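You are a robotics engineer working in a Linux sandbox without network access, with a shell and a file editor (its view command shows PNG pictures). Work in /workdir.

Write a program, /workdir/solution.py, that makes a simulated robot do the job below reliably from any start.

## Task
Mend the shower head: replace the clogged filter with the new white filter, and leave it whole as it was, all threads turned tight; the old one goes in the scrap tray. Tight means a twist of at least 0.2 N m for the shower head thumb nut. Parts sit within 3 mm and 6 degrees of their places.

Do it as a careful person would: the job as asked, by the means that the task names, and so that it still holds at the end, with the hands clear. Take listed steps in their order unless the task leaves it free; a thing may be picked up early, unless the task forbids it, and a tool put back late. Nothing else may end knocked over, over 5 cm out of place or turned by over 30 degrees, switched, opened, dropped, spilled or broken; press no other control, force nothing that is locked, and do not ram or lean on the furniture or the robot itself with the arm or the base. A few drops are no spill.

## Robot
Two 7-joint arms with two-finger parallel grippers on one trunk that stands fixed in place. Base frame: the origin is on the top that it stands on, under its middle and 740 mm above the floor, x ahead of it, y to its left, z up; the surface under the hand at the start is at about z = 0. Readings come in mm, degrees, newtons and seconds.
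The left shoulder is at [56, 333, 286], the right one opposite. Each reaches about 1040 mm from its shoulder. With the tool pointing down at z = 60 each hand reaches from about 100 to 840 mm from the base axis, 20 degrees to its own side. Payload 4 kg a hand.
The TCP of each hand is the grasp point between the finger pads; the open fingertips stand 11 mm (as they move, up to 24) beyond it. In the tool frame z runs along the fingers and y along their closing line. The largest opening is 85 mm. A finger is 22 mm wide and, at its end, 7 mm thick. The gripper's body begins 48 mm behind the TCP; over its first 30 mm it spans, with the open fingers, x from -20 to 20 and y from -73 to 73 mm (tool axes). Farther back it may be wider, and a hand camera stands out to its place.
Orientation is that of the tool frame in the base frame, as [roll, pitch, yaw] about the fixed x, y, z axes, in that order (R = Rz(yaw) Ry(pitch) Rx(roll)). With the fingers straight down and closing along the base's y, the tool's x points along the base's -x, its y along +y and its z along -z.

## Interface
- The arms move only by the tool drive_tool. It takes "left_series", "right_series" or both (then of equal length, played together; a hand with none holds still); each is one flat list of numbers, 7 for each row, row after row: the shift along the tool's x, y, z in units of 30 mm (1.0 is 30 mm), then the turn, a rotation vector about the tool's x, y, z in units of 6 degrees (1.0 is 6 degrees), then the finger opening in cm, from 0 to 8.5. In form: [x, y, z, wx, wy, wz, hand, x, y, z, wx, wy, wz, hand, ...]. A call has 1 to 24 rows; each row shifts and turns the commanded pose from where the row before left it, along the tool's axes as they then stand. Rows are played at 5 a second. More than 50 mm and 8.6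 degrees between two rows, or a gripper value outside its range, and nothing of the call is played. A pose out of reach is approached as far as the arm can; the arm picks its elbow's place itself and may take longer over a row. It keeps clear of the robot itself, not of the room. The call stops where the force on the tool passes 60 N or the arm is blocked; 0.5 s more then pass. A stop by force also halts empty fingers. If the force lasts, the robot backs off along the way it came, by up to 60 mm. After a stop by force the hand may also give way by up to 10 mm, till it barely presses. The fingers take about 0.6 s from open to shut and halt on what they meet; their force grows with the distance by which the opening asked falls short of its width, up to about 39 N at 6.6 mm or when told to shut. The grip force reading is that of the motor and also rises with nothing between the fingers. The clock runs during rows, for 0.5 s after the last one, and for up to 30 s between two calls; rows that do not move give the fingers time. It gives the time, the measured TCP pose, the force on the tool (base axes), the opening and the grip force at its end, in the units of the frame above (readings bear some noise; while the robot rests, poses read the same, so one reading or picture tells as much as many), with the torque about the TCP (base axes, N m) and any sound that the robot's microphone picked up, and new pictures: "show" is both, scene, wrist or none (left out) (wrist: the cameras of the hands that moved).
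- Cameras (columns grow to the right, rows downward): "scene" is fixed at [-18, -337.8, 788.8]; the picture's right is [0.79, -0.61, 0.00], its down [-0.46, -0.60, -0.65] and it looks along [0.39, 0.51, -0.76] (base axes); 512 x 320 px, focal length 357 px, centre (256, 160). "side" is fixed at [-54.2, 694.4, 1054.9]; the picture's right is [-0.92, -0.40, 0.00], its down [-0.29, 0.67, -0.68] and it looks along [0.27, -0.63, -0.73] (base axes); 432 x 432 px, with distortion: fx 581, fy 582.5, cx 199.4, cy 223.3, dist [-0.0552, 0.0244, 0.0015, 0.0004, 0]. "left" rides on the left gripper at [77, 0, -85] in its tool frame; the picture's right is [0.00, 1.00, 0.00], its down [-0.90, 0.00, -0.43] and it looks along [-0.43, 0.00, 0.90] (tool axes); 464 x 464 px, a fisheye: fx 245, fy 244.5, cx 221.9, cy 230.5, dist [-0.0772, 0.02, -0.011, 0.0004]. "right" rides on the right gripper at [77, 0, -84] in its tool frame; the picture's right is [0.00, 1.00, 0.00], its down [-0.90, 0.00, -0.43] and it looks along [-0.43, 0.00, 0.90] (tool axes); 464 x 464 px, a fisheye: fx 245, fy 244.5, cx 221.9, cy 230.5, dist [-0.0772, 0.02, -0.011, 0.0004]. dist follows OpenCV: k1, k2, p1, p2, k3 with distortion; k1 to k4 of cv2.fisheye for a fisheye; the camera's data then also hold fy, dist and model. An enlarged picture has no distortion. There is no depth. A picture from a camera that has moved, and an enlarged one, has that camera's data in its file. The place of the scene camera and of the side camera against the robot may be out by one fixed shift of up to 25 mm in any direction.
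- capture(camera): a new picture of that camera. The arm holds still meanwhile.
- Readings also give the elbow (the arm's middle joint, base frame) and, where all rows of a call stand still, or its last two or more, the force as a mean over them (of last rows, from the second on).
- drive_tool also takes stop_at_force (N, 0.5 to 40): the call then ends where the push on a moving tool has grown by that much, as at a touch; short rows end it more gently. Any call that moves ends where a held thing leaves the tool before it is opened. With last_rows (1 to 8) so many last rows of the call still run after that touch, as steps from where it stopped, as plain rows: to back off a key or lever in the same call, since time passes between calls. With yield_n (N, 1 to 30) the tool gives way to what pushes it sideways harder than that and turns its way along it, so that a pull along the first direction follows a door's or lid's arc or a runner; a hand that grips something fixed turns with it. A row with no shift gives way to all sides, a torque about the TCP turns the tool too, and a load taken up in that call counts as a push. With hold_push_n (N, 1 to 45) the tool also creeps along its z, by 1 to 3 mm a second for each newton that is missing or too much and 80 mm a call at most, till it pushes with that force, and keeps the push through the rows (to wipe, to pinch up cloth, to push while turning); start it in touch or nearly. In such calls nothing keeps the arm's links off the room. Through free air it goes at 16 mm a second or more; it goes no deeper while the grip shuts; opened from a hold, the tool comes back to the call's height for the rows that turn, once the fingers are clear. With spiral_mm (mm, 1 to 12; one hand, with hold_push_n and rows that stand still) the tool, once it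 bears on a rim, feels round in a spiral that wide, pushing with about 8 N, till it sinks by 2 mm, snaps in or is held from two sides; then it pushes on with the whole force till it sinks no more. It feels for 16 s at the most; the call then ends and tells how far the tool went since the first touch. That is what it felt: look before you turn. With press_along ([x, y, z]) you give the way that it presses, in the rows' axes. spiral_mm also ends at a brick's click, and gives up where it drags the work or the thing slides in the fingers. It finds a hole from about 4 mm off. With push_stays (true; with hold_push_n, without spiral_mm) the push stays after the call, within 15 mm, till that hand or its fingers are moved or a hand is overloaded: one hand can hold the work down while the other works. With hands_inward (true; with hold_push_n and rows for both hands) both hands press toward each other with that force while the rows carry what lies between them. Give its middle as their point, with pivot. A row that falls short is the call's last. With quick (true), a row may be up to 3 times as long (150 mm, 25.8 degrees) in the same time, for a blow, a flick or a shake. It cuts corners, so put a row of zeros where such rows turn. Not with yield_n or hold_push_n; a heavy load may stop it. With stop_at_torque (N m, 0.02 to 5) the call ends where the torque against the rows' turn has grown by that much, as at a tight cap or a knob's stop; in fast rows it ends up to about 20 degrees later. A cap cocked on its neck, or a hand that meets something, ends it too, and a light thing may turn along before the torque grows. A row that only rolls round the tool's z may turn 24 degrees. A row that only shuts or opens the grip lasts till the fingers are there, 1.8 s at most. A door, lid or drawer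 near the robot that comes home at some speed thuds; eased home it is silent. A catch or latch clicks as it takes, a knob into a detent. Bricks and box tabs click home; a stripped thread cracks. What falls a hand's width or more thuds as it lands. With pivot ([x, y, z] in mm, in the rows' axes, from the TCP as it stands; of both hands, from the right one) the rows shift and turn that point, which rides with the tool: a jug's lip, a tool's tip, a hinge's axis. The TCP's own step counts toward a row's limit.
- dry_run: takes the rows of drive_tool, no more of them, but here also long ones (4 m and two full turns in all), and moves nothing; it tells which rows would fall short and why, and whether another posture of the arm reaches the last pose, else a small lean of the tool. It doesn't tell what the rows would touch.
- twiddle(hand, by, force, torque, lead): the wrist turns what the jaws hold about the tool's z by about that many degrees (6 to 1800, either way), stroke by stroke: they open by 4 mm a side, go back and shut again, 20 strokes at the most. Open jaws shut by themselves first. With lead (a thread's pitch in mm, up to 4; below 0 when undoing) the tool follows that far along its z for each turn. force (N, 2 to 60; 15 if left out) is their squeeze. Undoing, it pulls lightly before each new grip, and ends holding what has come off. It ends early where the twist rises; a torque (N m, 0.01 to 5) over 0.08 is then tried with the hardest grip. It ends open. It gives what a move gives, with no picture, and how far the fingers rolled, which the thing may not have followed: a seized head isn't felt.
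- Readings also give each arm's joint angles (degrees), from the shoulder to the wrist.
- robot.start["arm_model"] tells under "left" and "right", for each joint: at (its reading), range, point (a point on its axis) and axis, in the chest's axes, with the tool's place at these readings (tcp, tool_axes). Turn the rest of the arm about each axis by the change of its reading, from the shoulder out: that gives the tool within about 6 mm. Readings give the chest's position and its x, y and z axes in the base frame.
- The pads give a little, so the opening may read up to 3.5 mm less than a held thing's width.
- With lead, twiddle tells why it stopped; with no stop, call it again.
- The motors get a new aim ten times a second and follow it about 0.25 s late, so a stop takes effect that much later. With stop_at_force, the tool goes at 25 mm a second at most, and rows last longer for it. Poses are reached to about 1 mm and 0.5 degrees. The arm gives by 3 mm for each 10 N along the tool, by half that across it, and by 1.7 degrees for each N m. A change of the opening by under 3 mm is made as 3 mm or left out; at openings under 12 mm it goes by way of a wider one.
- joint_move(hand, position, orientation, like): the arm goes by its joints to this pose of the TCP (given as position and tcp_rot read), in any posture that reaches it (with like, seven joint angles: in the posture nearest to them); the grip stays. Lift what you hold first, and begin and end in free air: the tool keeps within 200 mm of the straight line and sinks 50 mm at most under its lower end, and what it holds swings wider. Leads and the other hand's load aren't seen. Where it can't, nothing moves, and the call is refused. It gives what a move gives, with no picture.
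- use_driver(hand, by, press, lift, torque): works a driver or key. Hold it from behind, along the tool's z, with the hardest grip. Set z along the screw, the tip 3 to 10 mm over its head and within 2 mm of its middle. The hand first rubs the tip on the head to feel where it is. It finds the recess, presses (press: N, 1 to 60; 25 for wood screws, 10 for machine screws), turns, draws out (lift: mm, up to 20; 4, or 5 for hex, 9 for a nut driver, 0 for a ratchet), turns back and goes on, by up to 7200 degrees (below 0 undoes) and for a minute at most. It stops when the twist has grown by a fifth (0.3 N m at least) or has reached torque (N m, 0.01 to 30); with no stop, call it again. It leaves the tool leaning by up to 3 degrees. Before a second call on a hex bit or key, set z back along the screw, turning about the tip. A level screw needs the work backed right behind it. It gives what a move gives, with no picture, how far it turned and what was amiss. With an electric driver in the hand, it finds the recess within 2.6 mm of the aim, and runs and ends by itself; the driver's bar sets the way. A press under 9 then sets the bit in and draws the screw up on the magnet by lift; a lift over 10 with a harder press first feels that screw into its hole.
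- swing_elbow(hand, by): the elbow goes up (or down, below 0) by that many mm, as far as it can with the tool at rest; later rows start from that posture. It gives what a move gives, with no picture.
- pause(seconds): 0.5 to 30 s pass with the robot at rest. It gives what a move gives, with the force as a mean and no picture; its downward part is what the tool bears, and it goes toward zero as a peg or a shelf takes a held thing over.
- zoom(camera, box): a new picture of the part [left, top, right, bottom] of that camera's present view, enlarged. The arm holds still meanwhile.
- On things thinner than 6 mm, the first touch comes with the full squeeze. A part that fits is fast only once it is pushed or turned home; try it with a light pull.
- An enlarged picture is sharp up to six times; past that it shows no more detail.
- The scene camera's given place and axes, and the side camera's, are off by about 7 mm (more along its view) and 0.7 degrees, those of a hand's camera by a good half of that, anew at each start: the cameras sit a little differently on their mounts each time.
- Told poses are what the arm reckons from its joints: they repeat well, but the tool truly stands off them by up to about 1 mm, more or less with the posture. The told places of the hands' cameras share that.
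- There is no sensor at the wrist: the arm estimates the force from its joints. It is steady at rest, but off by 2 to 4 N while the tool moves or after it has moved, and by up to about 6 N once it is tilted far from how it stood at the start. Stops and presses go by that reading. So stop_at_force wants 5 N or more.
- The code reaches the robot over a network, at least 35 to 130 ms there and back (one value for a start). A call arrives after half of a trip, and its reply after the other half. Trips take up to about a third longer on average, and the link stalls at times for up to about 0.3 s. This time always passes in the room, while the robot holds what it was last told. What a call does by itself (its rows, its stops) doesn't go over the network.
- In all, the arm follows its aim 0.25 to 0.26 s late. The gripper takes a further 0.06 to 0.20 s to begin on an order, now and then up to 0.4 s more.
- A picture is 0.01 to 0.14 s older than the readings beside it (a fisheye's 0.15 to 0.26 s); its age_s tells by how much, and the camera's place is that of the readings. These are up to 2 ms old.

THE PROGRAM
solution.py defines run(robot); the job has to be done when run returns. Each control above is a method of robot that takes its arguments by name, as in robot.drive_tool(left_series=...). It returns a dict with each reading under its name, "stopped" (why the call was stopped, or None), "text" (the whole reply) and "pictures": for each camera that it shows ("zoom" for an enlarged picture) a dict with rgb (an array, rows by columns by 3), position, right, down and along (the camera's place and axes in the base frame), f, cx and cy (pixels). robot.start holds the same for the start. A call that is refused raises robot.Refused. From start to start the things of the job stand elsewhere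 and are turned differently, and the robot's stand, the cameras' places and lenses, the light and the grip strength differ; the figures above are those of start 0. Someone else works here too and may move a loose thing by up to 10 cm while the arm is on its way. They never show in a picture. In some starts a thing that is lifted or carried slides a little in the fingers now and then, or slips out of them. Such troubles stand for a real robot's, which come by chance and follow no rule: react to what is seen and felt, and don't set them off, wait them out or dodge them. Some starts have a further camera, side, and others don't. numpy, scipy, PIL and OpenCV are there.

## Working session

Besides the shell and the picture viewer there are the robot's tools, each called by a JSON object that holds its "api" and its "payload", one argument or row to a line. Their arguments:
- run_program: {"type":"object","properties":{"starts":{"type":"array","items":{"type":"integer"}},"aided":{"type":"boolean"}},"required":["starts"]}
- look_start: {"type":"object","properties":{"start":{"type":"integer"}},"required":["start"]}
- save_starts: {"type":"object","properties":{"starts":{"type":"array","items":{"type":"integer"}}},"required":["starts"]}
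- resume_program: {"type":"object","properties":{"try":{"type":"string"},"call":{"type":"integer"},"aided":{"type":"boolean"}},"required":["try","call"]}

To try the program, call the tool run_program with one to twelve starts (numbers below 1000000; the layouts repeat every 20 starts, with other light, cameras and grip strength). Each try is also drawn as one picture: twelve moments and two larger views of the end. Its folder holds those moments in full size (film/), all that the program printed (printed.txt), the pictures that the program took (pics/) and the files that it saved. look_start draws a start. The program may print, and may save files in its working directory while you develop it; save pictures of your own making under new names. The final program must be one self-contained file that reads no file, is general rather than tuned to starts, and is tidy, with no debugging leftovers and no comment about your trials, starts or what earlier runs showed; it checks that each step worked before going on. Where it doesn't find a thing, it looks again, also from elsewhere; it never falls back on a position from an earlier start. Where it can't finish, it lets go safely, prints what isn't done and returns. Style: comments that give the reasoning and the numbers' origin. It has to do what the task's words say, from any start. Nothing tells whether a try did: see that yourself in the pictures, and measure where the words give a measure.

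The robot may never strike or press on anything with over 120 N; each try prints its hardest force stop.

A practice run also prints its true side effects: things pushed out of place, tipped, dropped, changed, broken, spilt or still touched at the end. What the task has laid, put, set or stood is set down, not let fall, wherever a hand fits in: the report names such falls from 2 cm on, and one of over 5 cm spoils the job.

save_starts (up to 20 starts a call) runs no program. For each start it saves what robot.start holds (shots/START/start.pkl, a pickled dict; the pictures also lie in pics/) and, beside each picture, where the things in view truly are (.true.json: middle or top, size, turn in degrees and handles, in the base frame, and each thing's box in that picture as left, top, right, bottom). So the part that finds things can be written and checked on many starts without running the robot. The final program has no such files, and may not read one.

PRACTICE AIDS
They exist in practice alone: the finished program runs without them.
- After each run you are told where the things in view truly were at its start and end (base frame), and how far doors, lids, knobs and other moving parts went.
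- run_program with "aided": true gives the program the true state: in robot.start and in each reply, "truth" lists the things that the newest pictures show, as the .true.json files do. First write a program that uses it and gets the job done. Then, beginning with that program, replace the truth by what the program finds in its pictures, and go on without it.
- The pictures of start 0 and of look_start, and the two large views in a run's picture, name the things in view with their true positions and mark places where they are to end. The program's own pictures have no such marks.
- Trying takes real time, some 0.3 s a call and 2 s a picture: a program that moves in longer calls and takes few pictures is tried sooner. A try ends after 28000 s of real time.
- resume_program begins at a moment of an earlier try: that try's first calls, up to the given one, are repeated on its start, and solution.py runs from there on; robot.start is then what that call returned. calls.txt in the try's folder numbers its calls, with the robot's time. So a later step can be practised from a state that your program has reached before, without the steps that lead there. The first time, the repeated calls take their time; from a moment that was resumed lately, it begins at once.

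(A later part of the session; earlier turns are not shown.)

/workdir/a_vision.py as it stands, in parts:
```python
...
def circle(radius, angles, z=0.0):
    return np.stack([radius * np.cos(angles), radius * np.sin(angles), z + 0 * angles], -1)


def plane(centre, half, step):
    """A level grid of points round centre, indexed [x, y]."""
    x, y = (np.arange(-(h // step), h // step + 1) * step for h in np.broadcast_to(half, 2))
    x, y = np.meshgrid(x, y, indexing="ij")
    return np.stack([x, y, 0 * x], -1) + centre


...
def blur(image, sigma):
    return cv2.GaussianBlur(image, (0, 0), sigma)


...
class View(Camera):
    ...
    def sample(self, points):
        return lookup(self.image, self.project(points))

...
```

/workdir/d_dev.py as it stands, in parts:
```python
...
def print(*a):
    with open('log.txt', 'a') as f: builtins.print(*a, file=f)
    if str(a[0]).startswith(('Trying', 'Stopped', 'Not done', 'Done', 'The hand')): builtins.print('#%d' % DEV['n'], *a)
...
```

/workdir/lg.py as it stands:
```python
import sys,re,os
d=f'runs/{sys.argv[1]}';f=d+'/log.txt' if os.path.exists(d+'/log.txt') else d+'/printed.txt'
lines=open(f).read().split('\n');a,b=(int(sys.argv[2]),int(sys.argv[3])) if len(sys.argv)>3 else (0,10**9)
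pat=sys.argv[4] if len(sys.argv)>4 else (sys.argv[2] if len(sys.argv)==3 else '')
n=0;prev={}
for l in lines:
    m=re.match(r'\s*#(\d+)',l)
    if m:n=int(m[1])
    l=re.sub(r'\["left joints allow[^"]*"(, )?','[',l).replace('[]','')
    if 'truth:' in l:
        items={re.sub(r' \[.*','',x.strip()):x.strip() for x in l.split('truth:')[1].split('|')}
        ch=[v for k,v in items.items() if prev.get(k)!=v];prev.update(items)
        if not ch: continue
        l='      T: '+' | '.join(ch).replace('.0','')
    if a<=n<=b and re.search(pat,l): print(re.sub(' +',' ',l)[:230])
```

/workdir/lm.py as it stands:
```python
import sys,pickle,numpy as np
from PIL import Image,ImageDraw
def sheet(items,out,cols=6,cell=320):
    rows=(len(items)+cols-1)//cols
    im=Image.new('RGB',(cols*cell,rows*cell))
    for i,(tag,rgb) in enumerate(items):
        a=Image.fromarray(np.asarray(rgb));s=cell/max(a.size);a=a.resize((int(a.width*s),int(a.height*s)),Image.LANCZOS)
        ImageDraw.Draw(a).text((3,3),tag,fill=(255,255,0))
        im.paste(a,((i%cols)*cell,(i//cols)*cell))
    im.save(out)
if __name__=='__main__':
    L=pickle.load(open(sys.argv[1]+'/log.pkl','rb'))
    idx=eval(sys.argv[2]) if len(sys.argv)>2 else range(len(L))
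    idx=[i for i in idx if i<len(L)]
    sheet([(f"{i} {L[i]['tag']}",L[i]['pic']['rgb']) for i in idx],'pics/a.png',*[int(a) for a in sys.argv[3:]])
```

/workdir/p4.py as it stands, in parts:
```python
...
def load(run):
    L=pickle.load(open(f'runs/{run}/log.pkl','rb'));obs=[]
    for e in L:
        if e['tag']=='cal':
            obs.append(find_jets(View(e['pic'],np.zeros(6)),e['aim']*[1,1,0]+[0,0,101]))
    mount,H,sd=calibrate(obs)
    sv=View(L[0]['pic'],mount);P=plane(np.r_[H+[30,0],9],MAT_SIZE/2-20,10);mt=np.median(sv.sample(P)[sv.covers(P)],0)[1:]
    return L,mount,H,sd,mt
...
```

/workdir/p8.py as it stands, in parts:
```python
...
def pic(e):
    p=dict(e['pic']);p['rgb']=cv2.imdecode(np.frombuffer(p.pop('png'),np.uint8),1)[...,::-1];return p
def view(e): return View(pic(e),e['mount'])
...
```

```bash
cd /workdir && cat > p14.py <<'E'
from p8 import *
from lm import sheet
import a_vision as A
e=[e for e in pickle.load(open('runs/011_start11/log.pkl','rb')) if e['n']==84][0]
v=view(e);near=np.r_[e['head'],101]
step=.2;points=plane(near,45,step);shade=blur(v.sample(points)[...,0],3)
i, j = np.add(np.nonzero((shade == cv2.erode(shade, np.ones((11, 11))))[12:-12, 12:-12]), 12)
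di, dj = np.round(circle(11, np.arange(12) * np.pi / 6).T[:2]).astype(int)
depth = np.sort(shade[i[:, None] + di, j[:, None] + dj], 1)[:, 1] - shade[i, j]
im=cv2.cvtColor(cv2.normalize(shade,None,0,255,cv2.NORM_MINMAX).astype(np.uint8),cv2.COLOR_GRAY2RGB)
for k in np.argsort(-depth)[:50]:
    if depth[k]>.1: cv2.circle(im,(int(j[k]),int(i[k])),6,(255,0,0),1)
print(np.sort(depth)[::-1][:50])
sheet([('a',pic(e)['rgb'].copy()),('b',im)],'pics/a.png',2,464)
E
python3 p14.py; for s in 2 6; do python3 lg.py 011_start$s | awk '/screw the thumb/{f=1} f' | grep -E "fit|fasten>tighten|bring>fasten" | head -28 | tail -12| sed -e 's/aim \[[^]]*\]//' | cut -c1-150; done
```

```text
[0.83 0.81 0.73 0.73 0.72 0.69 0.68 0.67 0.66 0.66 0.65 0.64 0.64 0.64 0.63 0.61 0.61 0.56 0.56 0.51 0.38 0.32 0.28 0.23 0.19 0.18 0.14 0.12 0.11 0.09 0.09 0.06 0.06 0.06 0.06 0.05 0.05 0.05 0.05
 0.05 0.05 0.04 0.04 0.04 0.04 0.04 0.04 0.04 0.03 0.03]
 fit[91] thumb nut [330.61 110. 118.47 0.08 0.06] sup 0.88
 #394 t525 bring>fasten at [330.1, 109.6, 130.2]  yaw -150 w 26.8 g 40 F [-0.9, 2.0, 2.8] Mz 0.09 ['head pan, tilt: [-8.2, 59.6]'] 
 fit[92] thumb nut [330.1 109.59 117.85 0.26 -0.21] sup 0.88
 #398 t534 bring>fasten at [330.8, 109.6, 129.8]  yaw -150 w 25.2 g 40 F [0.9, 0.1, 2.8] Mz 0.15 ['head pan, tilt: [-8.2, 59.6]'] 
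 fit[93] thumb nut [331.53 110.06 116.84 -0.03 0.09] sup 0.81
 #402 t543 bring>fasten at [331.3, 108.8, 128.5]  yaw -150 w 26.4 g 40 F [-1.3, -0.4, 2.5] Mz -0.03 ['head pan, tilt: [-8.2, 59.6]'] 
 fit[94] thumb nut [331.35 109.31 116.21 0.05 0.6 ] sup 0.81
 #406 t568 fasten>tighten at [329.1, 109.6, 125.6]  yaw 160 w 38.8 g 0 F [1.5, 0.1, -0.4] Mz 0.12 STOP the twist at the wrist rose to the torque asked
 fit[95] thumb nut [330.57 110.25 115.12 0.03 0.24] sup 0.97
 fit[96] thumb nut [330.87 110.05 115.28 -0.03 0.1 ] sup 0.96
 fit[97] thumb nut [331.15 108.2 115.06 0.71 0.35] sup 0.86
 fit[98] thumb nut [331.29 110.44 116.01 -0.33 0.8 ] sup 0.77
 fit[92] thumb nut [331.35 162.33 119.51 -0.38 0.97] sup 0.88
 #404 t555 bring>fasten at [331.2, 161.1, 130.5]  yaw -150 w 26.7 g 38 F [-0.9, -0.1, 1.7] Mz 0.08 
 fit[93] thumb nut [331.42 162.43 118.46 -0.53 0.95] sup 0.87
 #408 t565 bring>fasten at [331.0, 161.6, 129.9]  yaw -150 w 24.8 g 38 F [0.5, 1.2, 1.8] Mz 0.15 
 fit[94] thumb nut [331.62 162.71 117.7 -0.55 1.27] sup 0.82
 #412 t574 bring>fasten at [331.3, 160.8, 129.1]  yaw -150 w 26.5 g 38 F [-1.1, 2.5, 2.2] Mz -0.01 
 fit[95] thumb nut [331.88 162.18 116.89 -0.57 1.38] sup 0.88
 #416 t583 bring>fasten at [331.1, 161.1, 128.0]  yaw -150 w 26.7 g 38 F [1.3, 0.7, 1.4] Mz 0.09 
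 fit[96] thumb nut [331.62 162.55 116.2 -0.63 1.71] sup 0.88
 #420 t602 fasten>tighten at [330.2, 160.9, 127.2]  yaw 49 w 40.5 g 0 F [-0.3, 1.0, 0.9] Mz 0.01 STOP the twist at the wrist rose to the torque asked 
 #432 t629 fasten>tighten at [330.1, 160.6, 127.9]  yaw 7 w 40.0 g 0 F [0.4, 1.2, 1.2] Mz 0.04 STOP the twist at the wrist rose to the torque asked fo
 #444 t656 fasten>tighten at [330.6, 160.6, 127.2]  yaw 4 w 40.0 g 0 F [0.2, 1.0, 0.3] Mz 0.15 STOP the twist at the wrist rose to the torque asked fo
```

View /workdir/pics/a.png

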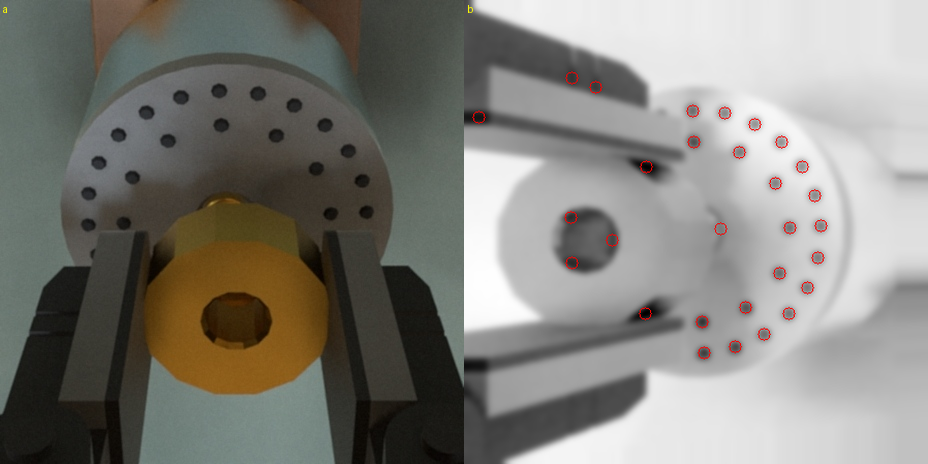

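```bash
cd /workdir && wc -l a_vision.py b_hand.py c_job.py d_dev.py && cat a_vision.py
```

```text
  324 a_vision.py
  126 b_hand.py
  524 c_job.py
   62 d_dev.py
 1036 total
"""Mend the shower head: swap its clogged filter for the new white one.

The head stands in a holder with its stud upright. On the stud sit, from below,
the filter, the flow limiter, the swirl wheel, the spray face and the thumb nut.
The left hand takes them off, lays the old filter in the scrap tray, builds the
stack up again on the new filter and tightens the nut. Every place comes from
the hand cameras; the constants are only the sizes and colours of the things.

Units: mm, degrees, N and N m, in the base frame.
"""
import itertools
from collections import namedtuple
from functools import partial

import cv2
import numpy as np
from scipy.optimize import least_squares
from scipy.spatial.transform import Rotation

# ------------------------------------------------------------------ the things
# Sizes and heights are measured on the parts with the calibrated hand camera.
MAT_SIZE, MAT_TOP = np.array([330.0, 780.0]), 9.0
TRAY_SIZE, TRAY_FLOOR, TRAY_RIM = np.array([85.0, 100.0]), 13.0, 31.0
HOLDER_TOP, PLATE_TOP, STUD_TOP = 26.0, 61.0, 112.0   # the plate is the body's upper face
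THREAD_START = 108.5   # the nut's foot when it rests loose on the stud's lead-in
PITCH = 1.25           # M8, right-handed
JET_RADIUS, JETS = 23.4, 24   # the outer ring of holes in the spray face

# A rim is an edge that the camera can see on a round part: its radius, its level
# from the top face, which stretch of it shows, how many points stand for it, and
# whether it is lighter (1) or darker (-1) outside; 0 is any change of colour.
Rim = namedtuple("Rim", "radius level shows points sign", defaults=("all", 64, 0))
# seat is the height of the part's foot in the whole head. mouth is how far under
# the top face its bore begins. tint is (log R/G, log B/G) less that of the mat,
# which cancels the colour cast of light and camera.
Part = namedtuple("Part", "name width height seat mouth tint rims")

BORE = Rim(4.5, -0.75, points=24)
FILTER_RIMS = (Rim(20, 0), Rim(20, -12, "near"), BORE) + tuple(
    Rim(radius + 3.2 * k, 0, "all", 24, sign)   # every second groove's two edges
    for k in range(4) for radius, sign in ((8, -1), (8.85, 1)))
OLD = Part("clogged filter", 40, 12, 61, 12, (0.37, -0.30), FILTER_RIMS)
NEW = Part("white filter", 40, 12, 61, 12, (0.15, -0.05), FILTER_RIMS)
LIMITER = Part("flow limiter", 30, 11, 73, 11, (-0.33, -0.40),
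               (Rim(15, 0), Rim(15, -11, "near"), BORE))
WHEEL = Part("swirl wheel", 40, 11, 84, 11, (-0.14, 0.38),
             (Rim(16.5, 0), Rim(16.45, -11.3, "near"), BORE))
FACE = Part("spray face", 56, 40, 61, 4, (0.12, 0.02),
            (Rim(28, 0, points=96), Rim(28, -3.5, "near"), Rim(28, -40.3, "near"), BORE))
NUT = Part("thumb nut", 27, 14, 101, 14, (0.35, -0.75),
           (Rim(13.26, 0), Rim(13.26, -10.1, "near"), Rim(4.3, -0.6, points=12)))
TIP_RIMS = (Rim(2.95, 0, points=16), Rim(3.9, -1.25, "far", 32)) + tuple(
    Rim(3.9, level, "flanks") for level in range(-2, -10, -1))
PLATE_RIMS = (Rim(28, 0, points=96),)
MATT = (OLD, NEW, LIMITER, WHEEL)
SHINY = (FACE, NUT)   # they mirror what is near, so their tint is only a hint


def seated_top(part):
    return part.seat + part.height


# ---------------------------------------------------------------------- vision
def rotation(vector):
    return Rotation.from_rotvec(vector, degrees=True).as_matrix()


def circle(radius, angles, z=0.0):
    return np.stack([radius * np.cos(angles), radius * np.sin(angles), z + 0 * angles], -1)


def plane(centre, half, step):
    """A level grid of points round centre, indexed [x, y]."""
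    x, y = (np.arange(-(h // step), h // step + 1) * step for h in np.broadcast_to(half, 2))
    x, y = np.meshgrid(x, y, indexing="ij")
    return np.stack([x, y, 0 * x], -1) + centre


def lookup(image, pixels):
    pixels = pixels.astype(np.float32)
    return cv2.remap(image, pixels[..., 0], pixels[..., 1], cv2.INTER_LINEAR,
                     borderMode=cv2.BORDER_REPLICATE)


def blur(image, sigma):
    return cv2.GaussianBlur(image, (0, 0), sigma)


class Camera:
    """A camera as it was told, moved by mount: a shift and a turn in its own axes."""

    def __init__(self, told, mount):
        self.told = told
        axes = np.stack([told["right"], told["down"], told["along"]], 1)
        self.eye = told["position"] + axes @ mount[:3]
        self.axes = axes @ rotation(mount[3:])

    def project(self, points):
        told, d = self.told, (np.asarray(points, float) - self.eye) @ self.axes
        if told.get("model") == "fisheye":
            off = np.hypot(d[..., 0], d[..., 1]) + 1e-9
            angle = np.arctan2(off, d[..., 2])
            gain = angle * np.polyval([*told["dist"][::-1], 1], angle ** 2) / off
        else:
            gain = 1 / d[..., 2]
        return np.stack([told["cx"] + told["f"] * d[..., 0] * gain,
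                         told["cy"] + told.get("fy", told["f"]) * d[..., 1] * gain], -1)

    def scale(self, point):
        """Pixels per mm at that point."""
        return self.told["f"] / np.linalg.norm(point - self.eye)

    def at_height(self, point, z):
        """The point at height z that the camera sees in the same direction."""
        return self.eye + (point - self.eye) * (z - self.eye[2]) / (point[2] - self.eye[2])


class View(Camera):
    """A picture as log brightness and two log colour ratios, which shade hardly changes."""

    def __init__(self, picture, mount):
        super().__init__(picture, mount)
        r, g, b = np.moveaxis(np.log(picture["rgb"].astype(np.float32) + 8), -1, 0)
        self.image = np.stack([(r + g + b) / 3, r - g, b - g], -1)

    def sample(self, points):
        return lookup(self.image, self.project(points))

    def covers(self, points):
        """Which points lie in the frame and in the lens's image circle (62 degrees)."""
        pixels, d = self.project(points), points - self.eye
        inside = (pixels > 2) & (pixels < np.array(self.image.shape[1::-1]) - 3)
        return inside.all(-1) & (d @ self.axes[:, 2] > 0.47 * np.linalg.norm(d, axis=-1))


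def find_mat(views):
    """The mat's middle, from where its less red colour begins and ends, or None."""
    step, (half_x, half_y) = 5, (MAT_SIZE / 10).astype(int)
    points = plane([400, 100, MAT_TOP], (400, 800), step)   # all that the arms can reach
    score = 0
    for view in views:
        colour = view.sample(points)
        cool = blur(colour[..., 2] / 2 - colour[..., 1], 1)
        seen = cv2.erode(view.covers(points).astype(np.uint8), np.ones((7, 7), np.uint8))
        gx, gy = (np.clip(g, -0.05, 0.05) * seen for g in np.gradient(cool))
        gx, gy = cv2.blur(gx, (2 * half_y, 1)), cv2.blur(gy, (1, 2 * half_x))
        score = score + (np.roll(gx, half_x, 0) - np.roll(gx, -half_x, 0)
                         + np.roll(gy, half_y, 1) - np.roll(gy, -half_y, 1))
    # A border seen in full adds 0.05, so this asks for about two of them.
    return points.reshape(-1, 3)[score.argmax()] if score.max() > 0.09 else None


def find_tray(view, near, reach, mat_tint):
    """The red tray's middle and the bearing of its short side, or None."""
    points = plane([near[0], near[1], TRAY_RIM], reach, 2)
    tint = view.sample(points)[..., 1:] - mat_tint
    red = (tint[..., 0] > 0.62) & (tint[..., 1] > -0.25) & view.covers(points)
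    red = cv2.morphologyEx(red.astype(np.uint8), cv2.MORPH_CLOSE, np.ones((3, 3), np.uint8))
    outlines = cv2.findContours(red, cv2.RETR_EXTERNAL, cv2.CHAIN_APPROX_SIMPLE)[0]
    for outline in sorted(outlines, key=cv2.contourArea, reverse=True)[:2]:
        corners = points[outline[:, 0, 1], outline[:, 0, 0], :2].astype(np.float32)
        middle, size, bearing = cv2.minAreaRect(corners)
        if np.all(abs(np.sort(size) - TRAY_SIZE) < 14):   # seen aslant, a wall adds to it
            return np.array(middle), bearing + (90 if size[0] > size[1] else 0)
    return None


def likely_places(view, part, middle, reach, mat_tint):
    """The six blobs at middle's height whose size and colour fit the part best."""
    step = 2
    points = plane(middle, reach, step)
    colour = view.sample(points)
    distance = np.linalg.norm(plane([0, 0, 0], part.width / 2 + 12, step), axis=-1)
    bands = (5, part.rims[0].radius - 2), (part.width / 2 + 5, part.width / 2 + 12)
    masks = [((distance > low) & (distance < high)).astype(np.float32) for low, high in bands]
    top, around = (cv2.filter2D(colour, -1, mask / mask.sum()) for mask in masks)
    miss = np.linalg.norm(top[..., 1:] - mat_tint - part.tint, axis=-1)
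    spread = 0.5 if part in SHINY else 0.3
    score = np.linalg.norm(top - around, axis=-1) * np.exp(-(miss / spread) ** 2)
    score *= view.covers(points) * (top[..., 0] > around[..., 0] - 0.7)   # not a black finger
    peaks = (score == cv2.dilate(score, np.ones((15, 15), np.uint8))) & (score > 0.05)
    return points[peaks][np.argsort(-score[peaks])[:6]]


Jets = namedtuple("Jets", "view centre pixels angles")


def find_jets(view, near):
    """The ring of dark holes in the spray face, or None."""
    step = 0.2
    points = plane(near, 45, step)
    shade = blur(view.sample(points)[..., 0], 3)
    i, j = np.add(np.nonzero((shade == cv2.erode(shade, np.ones((11, 11))))[12:-12, 12:-12]), 12)
    # A hole is 2.3 mm wide, so 2.2 mm from its middle it is lighter all round.
    di, dj = np.round(circle(11, np.arange(12) * np.pi / 6).T[:2]).astype(int)
    depth = np.sort(shade[i[:, None] + di, j[:, None] + dj], 1)[:, 1] - shade[i, j]
    deepest = [k for k in np.argsort(-depth)[:50] if depth[k] > 0.1]
    if len(deepest) < JETS // 2:
        return None
    i, j = i[deepest], j[deepest]
    holes = points[i, j]
    for axis, (a, b) in enumerate(((shade[i - 1, j], shade[i + 1, j]),
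                                   (shade[i, j - 1], shade[i, j + 1]))):
        holes[:, axis] += step * (a - b) / (2 * (a + b - 2 * shade[i, j]) + 1e-9)
    # Of the circles through any three holes, take the one that the most lie on.
    z = holes[:, 0] + 1j * holes[:, 1]
    a, b, c = z[np.array(list(itertools.combinations(range(len(z)), 3))).T]
    w = (c - a) / (b - a)
    centres = a + (b - a) * (w - abs(w) ** 2) / (2j * w.imag + 1e-12)
    radii = abs(centres - a)[:, None]
    on = (abs(abs(z - centres[:, None]) - radii) < 0.5) & (abs(radii / JET_RADIUS - 1) < 0.12)
    best = on.sum(1).argmax()
    centre, on = centres[best], on[best]
    angles = np.angle(z[on] - centre)
    if on.sum() < JETS // 2 or abs(np.exp(1j * JETS * angles).mean()) < 0.7:   # evenly spaced
        return None
    middle = np.array([centre.real, centre.imag, near[2]])
    return Jets(view, middle, view.project(holes[on]), angles)


def calibrate(sightings):
    """The camera's true mount and the head's place, so that all sightings of the jets agree.

    Returns them with the remaining error in mm.
    """
    first, spacing = sightings[0], 2 * np.pi / JETS
    phase = np.angle(np.exp(1j * JETS * first.angles).sum()) / JETS

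    def errors(x):
        out = [x[:3] / 20, x[3:6] / 2]   # lean slightly toward the mount as told
        for jets in sightings:
            camera = Camera(jets.view.told, x[:6])
            angles = np.round((jets.angles - phase) / spacing) * spacing + x[8]
            holes = circle(JET_RADIUS, angles) + [x[6], x[7], seated_top(FACE)]
            out.append((camera.project(holes) - jets.pixels).ravel() / camera.scale(jets.centre))
        return np.concatenate(out)

    found = least_squares(errors, np.r_[np.zeros(6), first.centre[:2], phase],
                          loss="soft_l1", f_scale=0.3)
    return found.x[:6], found.x[6:8], found.fun.std()


def trace(camera, rims, pose):
    """The rims' visible points on the part, their pixels, outward normals and signs."""
    to_eye = camera.eye - pose[:3]
    bearing, rows = np.arctan2(to_eye[1], to_eye[0]), []
    for k, rim in enumerate(rims):
        around = (np.arange(rim.points) + 0.38 * k) * 2 * np.pi / rim.points
        flank = np.arccos(min(1.0, rim.radius / np.hypot(*to_eye[:2])))   # the outline's edge
        off = abs((around + np.pi) % (2 * np.pi) - np.pi)
        around = {"all": around, "near": around[off < flank - 0.1], "far": around[off > flank],
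                  "flanks": np.array([-flank, flank])}[rim.shows] + bearing
        outward = circle(1, around)
        along = np.cross([0, 0, 1], outward) if rim.shows != "flanks" else 0 * outward + [0, 0, 1]
        rows.append(np.c_[circle(rim.radius, around, rim.level), outward, along,
                          np.full(len(around), rim.sign)])
    points, outward, along, signs = np.split(np.concatenate(rows), [3, 6, 9], axis=1)
    pixels = camera.project(posed(points, pose))
    normals = (camera.project(posed(points + 0.1 * along, pose)) - pixels)[:, ::-1] * [-1, 1]
    outside = camera.project(posed(points + 0.1 * outward, pose)) - pixels
    normals *= (np.sign((outside * normals).sum(1)) / np.linalg.norm(normals, axis=1))[:, None]
    return points, pixels, normals, signs[:, 0]


def posed(points, pose):
    """pose is the top face's middle and the part's tilt about x and y."""
    return points @ rotation([pose[3], pose[4], 0]).T + pose[:3]


def contrast(image, pixels, across, signs):
    step = lookup(image, pixels + across) - lookup(image, pixels - across)
    weights = np.float32([1.2, 1.6, 1.6])   # colour counts more, as shadows have little of it
    return np.where(signs == 0, np.linalg.norm(step * weights, axis=-1),
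                    np.maximum(1.7 * signs * step[..., 0], 0))


def search_rims(view, rims, guesses, reach):
    """The upright place, within reach of a guess, where the rims lie on the most contrast."""
    image, best, best_score = blur(view.image, 1.5), None, -1
    # Within a tile of 10 mm the outline only shifts, so it is traced once a tile.
    for guess in np.reshape([plane(guess, reach, 10) for guess in np.atleast_2d(guesses)], (-1, 3)):
        _, pixels, normals, signs = trace(view, rims, np.r_[guess, 0, 0])
        places = plane(guess, min(reach, 5), 2 / view.scale(guess)).reshape(-1, 3)
        shifts = view.project(places) - view.project(guess)
        # The logarithm lets many faint edges outweigh a few strong ones.
        scores = np.log1p(contrast(image, pixels + shifts[:, None], 2 * normals, signs) / 0.06)
        scores = scores.mean(1)
        if scores.max() > best_score:
            best, best_score = places[scores.argmax()], scores.max()
    return best


def fit_rims(view, rims, top, firm=0.1):
    """Refine a place by pulling the rims onto the nearest edges.

    firm ties height and tilt to where they began. Returns the pose and the share
    of the rims' points that found their edge.
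    """
    image, start = blur(view.image, 1.0), np.r_[top, 0, 0]
    pose, ties = start, np.array([0.1, 0.1, firm, 1.5 * firm, 1.5 * firm])
    for window in (5, 4, 3, 3):   # pixels to either side
        points, pixels, normals, signs = trace(view, rims, pose)
        offsets = np.arange(-window, window + 0.1, 0.25)
        profile = contrast(image, pixels + offsets[:, None, None] * normals, 1.2 * normals, signs)
        peak, strength = offsets[profile.argmax(0)], profile.max(0)
        found = (abs(peak) < window) & (strength > 0.05)   # the grain stays under 0.05
        edges, weights = pixels + peak[:, None] * normals, found * np.minimum(strength / 0.15, 1)

        def misses(x):
            return ((view.project(posed(points, x)) - edges) * normals).sum(1)

        pose = least_squares(lambda x: np.r_[weights * misses(x), ties * (x - start)],
                             pose, loss="cauchy", f_scale=0.8).x
    return pose, np.mean(found & (abs(misses(pose)) < max(1.2, 0.25 * view.scale(top))))


def has_colour(view, part, pose, mat_tint):
    """Whether the top face at that pose is nearer to this part's colour than to another's."""
    if part in SHINY:
        return True
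    angles = np.linspace(0, 2 * np.pi, 40, endpoint=False)
    rings = [circle(r, angles) for r in np.linspace(6.5, min(part.rims[0].radius, 17) - 1.5, 5)]
    tint = np.median(view.sample(posed(np.stack(rings), pose)), (0, 1))[1:] - mat_tint
    return part is min(MATT, key=lambda other: np.linalg.norm(tint - other.tint))
```

```bash
cd /workdir && cat b_hand.py d_dev.py mk.sh
```

```text
# ---------------------------------------------------------------------- motion
class Mishap(Exception):
    """A step went wrong; another attempt may mend it."""


def upright(yaw):
    """The tool's axes with the fingers down; at yaw 0 the camera is on the far side."""
    return rotation([0, 0, yaw]) @ np.diag([1.0, -1.0, -1.0])


def fingertips(opening):
    """How far the tips stand beyond the TCP: 11 mm when open, 24 when shut, on an arc."""
    return np.sqrt(57.5 ** 2 - (opening / 2 - 5.5) ** 2) - 33


class Hand:
    """One arm. It keeps the commanded pose (aim), since each row is a step from there."""

    def __init__(self, robot, side):
        self.robot, self.side, self.opening = robot, side, 85.0
        self.read(robot.start, anew=True)
        self.first = robot.start["pictures"][side], self.at, self.axes

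    def read(self, reply, anew=False):
        self.angles = reply[self.side + "_tcp_rot"]
        self.at = np.array(reply[self.side + "_position"], float)
        self.axes = Rotation.from_euler("xyz", self.angles, degrees=True).as_matrix()
        self.width = reply[self.side + "_width"]
        self.twist = reply[self.side + "_moment"][2]
        if anew:
            self.aim_here()

    def aim_here(self):
        """After a stop or a move of the robot's own, the rows go on from where the hand is."""
        self.aim, self.aim_axes, self.yaw = self.at, self.axes, self.angles[2]

    def camera(self, mount):
        """The hand's camera where it is now."""
        picture, at, axes = self.first
        turn = self.axes @ axes.T
        told = {name: turn @ picture[name] for name in ("right", "down", "along")}
        told["position"] = self.at + turn @ (picture["position"] - at)
        return Camera({**picture, **told}, mount)

    def rows(self, goal, axes, count):
        turn = Rotation.from_matrix(self.aim_axes.T @ axes).as_rotvec(degrees=True) / count
        rows = []
        for point in np.linspace(self.aim, goal, count + 1)[1:].round(1):   # as the robot rounds
            shift = self.aim_axes.T @ (point - self.aim)
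            rows.append([*shift / 30, *turn / 6, self.opening / 10])
            self.aim, self.aim_axes = point, self.aim_axes @ rotation(turn)
        return rows

    def line(self, goal, step=30, yaw=None):
        """Rows straight to goal, which also set the tool upright."""
        turn = 0 if yaw is None else yaw - self.yaw
        self.yaw += turn
        count = int(max(np.linalg.norm(goal - self.aim) / step, abs(turn) / 7)) + 1
        return self.rows(goal, upright(self.yaw), count)

    def roll(self, yaw, rise=0.0, step=24):
        """Rows about the tool's own axis, in strides short enough to know the way round."""
        count, rows = int(np.ceil(abs(yaw - self.yaw) / step - 1e-6)), []
        turn = rotation([0, 0, (self.yaw - yaw) / max(count, 1)])
        for goal in np.linspace(self.aim, self.aim + [0, 0, rise], count + 1)[1:]:
            rows += self.rows(goal, self.aim_axes @ turn, 1)
        self.yaw = yaw
        return rows

    def fingers(self, opening):
        self.opening = min(opening, 85.0)
        return self.wait()

    def wait(self, count=1):
        return [[0, 0, 0, 0, 0, 0, self.opening / 10]] * count

    def play(self, rows, **guard):
        """Returns why the rows were cut short, or None."""
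        for first in range(0, len(rows), 24):
            series = [float(number) for row in rows[first:first + 24] for number in row]
            reply = self.robot.drive_tool(**{self.side + "_series": series}, **guard)
            self.read(reply, anew=bool(reply["stopped"]))
            if reply["stopped"]:
                return reply["stopped"]
        return None

    def do(self, rows, **guard):
        """Play rows that nothing should stop; a last still row lets the picture catch up."""
        stopped = self.play(rows + self.wait(), **guard)
        if stopped:
            raise Mishap(stopped)

    def go(self, rows, **guard):
        """Play rows that end in free air, and check that the hand got there."""
        self.do(rows, **guard)
        if np.linalg.norm(self.at - self.aim) > 5:
            self.aim_here()
            raise Mishap("the hand did not get there")
        # Rounding lets the reckoned aim creep off the robot's own, while the measured pose
        # scatters about it; halfway between them is the better guess.
        self.aim = (self.aim + self.at) / 2
        self.aim_axes = Rotation.from_matrix([self.aim_axes, self.axes]).mean().as_matrix()

    def move(self, goal, step=30, **guard):
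        self.go(self.line(goal, step), **guard)

    def move_to_level(self, z, step=30, **guard):
        self.move(np.r_[self.aim[:2], z], step, **guard)

    def settle(self, goal):
        """Take out the millimetre by which the arm misses its aim."""
        for _ in range(3):
            if np.linalg.norm((goal - self.at)[:2]) < 0.35 and abs(goal[2] - self.at[2]) < 0.7:
                break
            self.move(self.aim + goal - self.at)

    def press(self, z, step=2.0, give=2.0):
        """Go down to z, or till the hand lags its aim by give.

        The arm yields 1 mm to about 3 N, so the lag feels a touch far better than the
        force estimate does, and the step bounds the force.
        """
        while self.at[2] > z + 0.4 and self.at[2] - self.aim[2] < give:
            self.do(self.line(self.aim - [0, 0, min(step, self.at[2] - z + 0.3)]))


# ======================= DEV ONLY
import pickle, traceback
np.set_printoptions(suppress=True, precision=2, linewidth=220)
DEV = dict(log=[], rep=None, n=0)
import builtins
def print(*a):
    with open('log.txt', 'a') as f: builtins.print(*a, file=f)
    if str(a[0]).startswith(('Trying', 'Stopped', 'Not done', 'Done', 'The hand')): builtins.print('#%d' % DEV['n'], *a)
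def _short(rep, only=None):
    out = []
    for t in rep.get('truth') or []:
        if 'centre' in t and not any(k in t['name'] for k in ('leaflet', 'board')):
            out.append('%s %s z%s tilt%s' % (t['name'].replace('shower head ', ''), t['centre'][:2], t['foot_top_z'], t['tilt']))
    return ' | '.join(out)
class Spy:
    def __init__(s, robot): s._r = robot
    def __getattr__(s, name):
        f = getattr(s._r, name)
        if name not in ('drive_tool', 'zoom', 'capture', 'twiddle', 'joint_move', 'pause', 'swing_elbow'): return f
        def call(**kw):
            rep = f(**kw); DEV['n'] += 1; DEV['rep'] = rep
            if name in ('zoom', 'capture'):
                pic = dict(list(rep['pictures'].values())[0]); pic['png'] = cv2.imencode('.jpg', pic.pop('rgb')[..., ::-1], [cv2.IMWRITE_JPEG_QUALITY, 97])[1].tobytes()
                job = DEV['job']
                DEV['log'].append(dict(n=DEV['n'], pic=pic, truth=rep.get('truth'), mount=job.mount, tint=job.mat_tint, head=job.head, mat=job.mat, at=job.hand.at, axes=job.hand.axes, tag=[f.name for f in traceback.extract_stack()[-5:-1]], fits=[]))
                s_ = _short(rep)
                if s_ and s_ != DEV.get('last'): print('      truth:', s_)
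                DEV['last'] = s_
            else:
                extra = [l for l in rep['text'].split('\n') if l and not l.startswith(('left_', 'right_', 'chest', 'clock', 'left joints allow', 'right joints allow'))]
                who = [f.name for f in traceback.extract_stack()[:-1] if f.name not in ('play', 'do', 'go', 'move', 'move_to_level', 'call')][-2:]
                print('  #%d t%.0f %s at %s aim %s yaw %.0f w %.1f g %.0f F %s Mz %.2f %s %s' % (DEV['n'], rep['clock'], '>'.join(who), rep['left_position'], DEV['job'].hand.aim, rep['left_tcp_rot'][2], rep['left_width'], rep['left_grip_force'], rep['left_contact_force'], rep['left_moment'][2], ('STOP ' + rep['stopped']) if rep['stopped'] else '', extra if extra else ''), ('q %s' % np.round(rep['left_joint angles']).astype(int)) if who[-1] in ('travel', 'take_posture') else '')
            return rep
        return call
_fit, _cal, _run, _col = fit_rims, calibrate, run, has_colour
def fit_rims(view, rims, top, firm=0.1):
    pose, support = _fit(view, rims, top, firm)
    name = [p.name.replace('white ', '') for p in MATT + SHINY if p.rims == rims] or ['tip' if rims == TIP_RIMS else 'plate']
    print('    fit[%d] %s %s sup %.2f' % (len(DEV['log']) - 1, name[-1], pose, support))
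    DEV['log'][-1]['fits'].append((name[-1], pose, support))
    return pose, support
def has_colour(view, part, pose, tint):
    ok = _col(view, part, pose, tint)
    if not ok: print('    colour fails', part.name)
    return ok
def calibrate(s):
    r = _cal(s); print('    cal', len(s), [len(j.angles) for j in s], r); return r
_Job = Job
class Job(_Job):
    def __init__(s, robot):
        super().__init__(robot); DEV['job'] = s
    def steps(s):
        for name, step in super().steps():
            def f(name=name, step=step):
                print('=====', name, 'call', DEV['n']); step()
                pickle.dump(DEV['log'], open('log.pkl', 'wb'))
            yield name, f
def run(robot):
    try: _run(Spy(robot))
    finally: pickle.dump(DEV['log'], open('log.pkl', 'wb'))
#!/bin/bash
cd /workdir
cat a_vision.py b_hand.py c_job.py > clean.py
if [ "$1" = clean ]; then cp clean.py solution.py; else cat clean.py d_dev.py > solution.py; fi
python3 -m pyflakes clean.py 2>/dev/null; python3 -c "import solution"; wc -l solution.py; awk 'length>100{print FILENAME": "FNR}' clean.py
```

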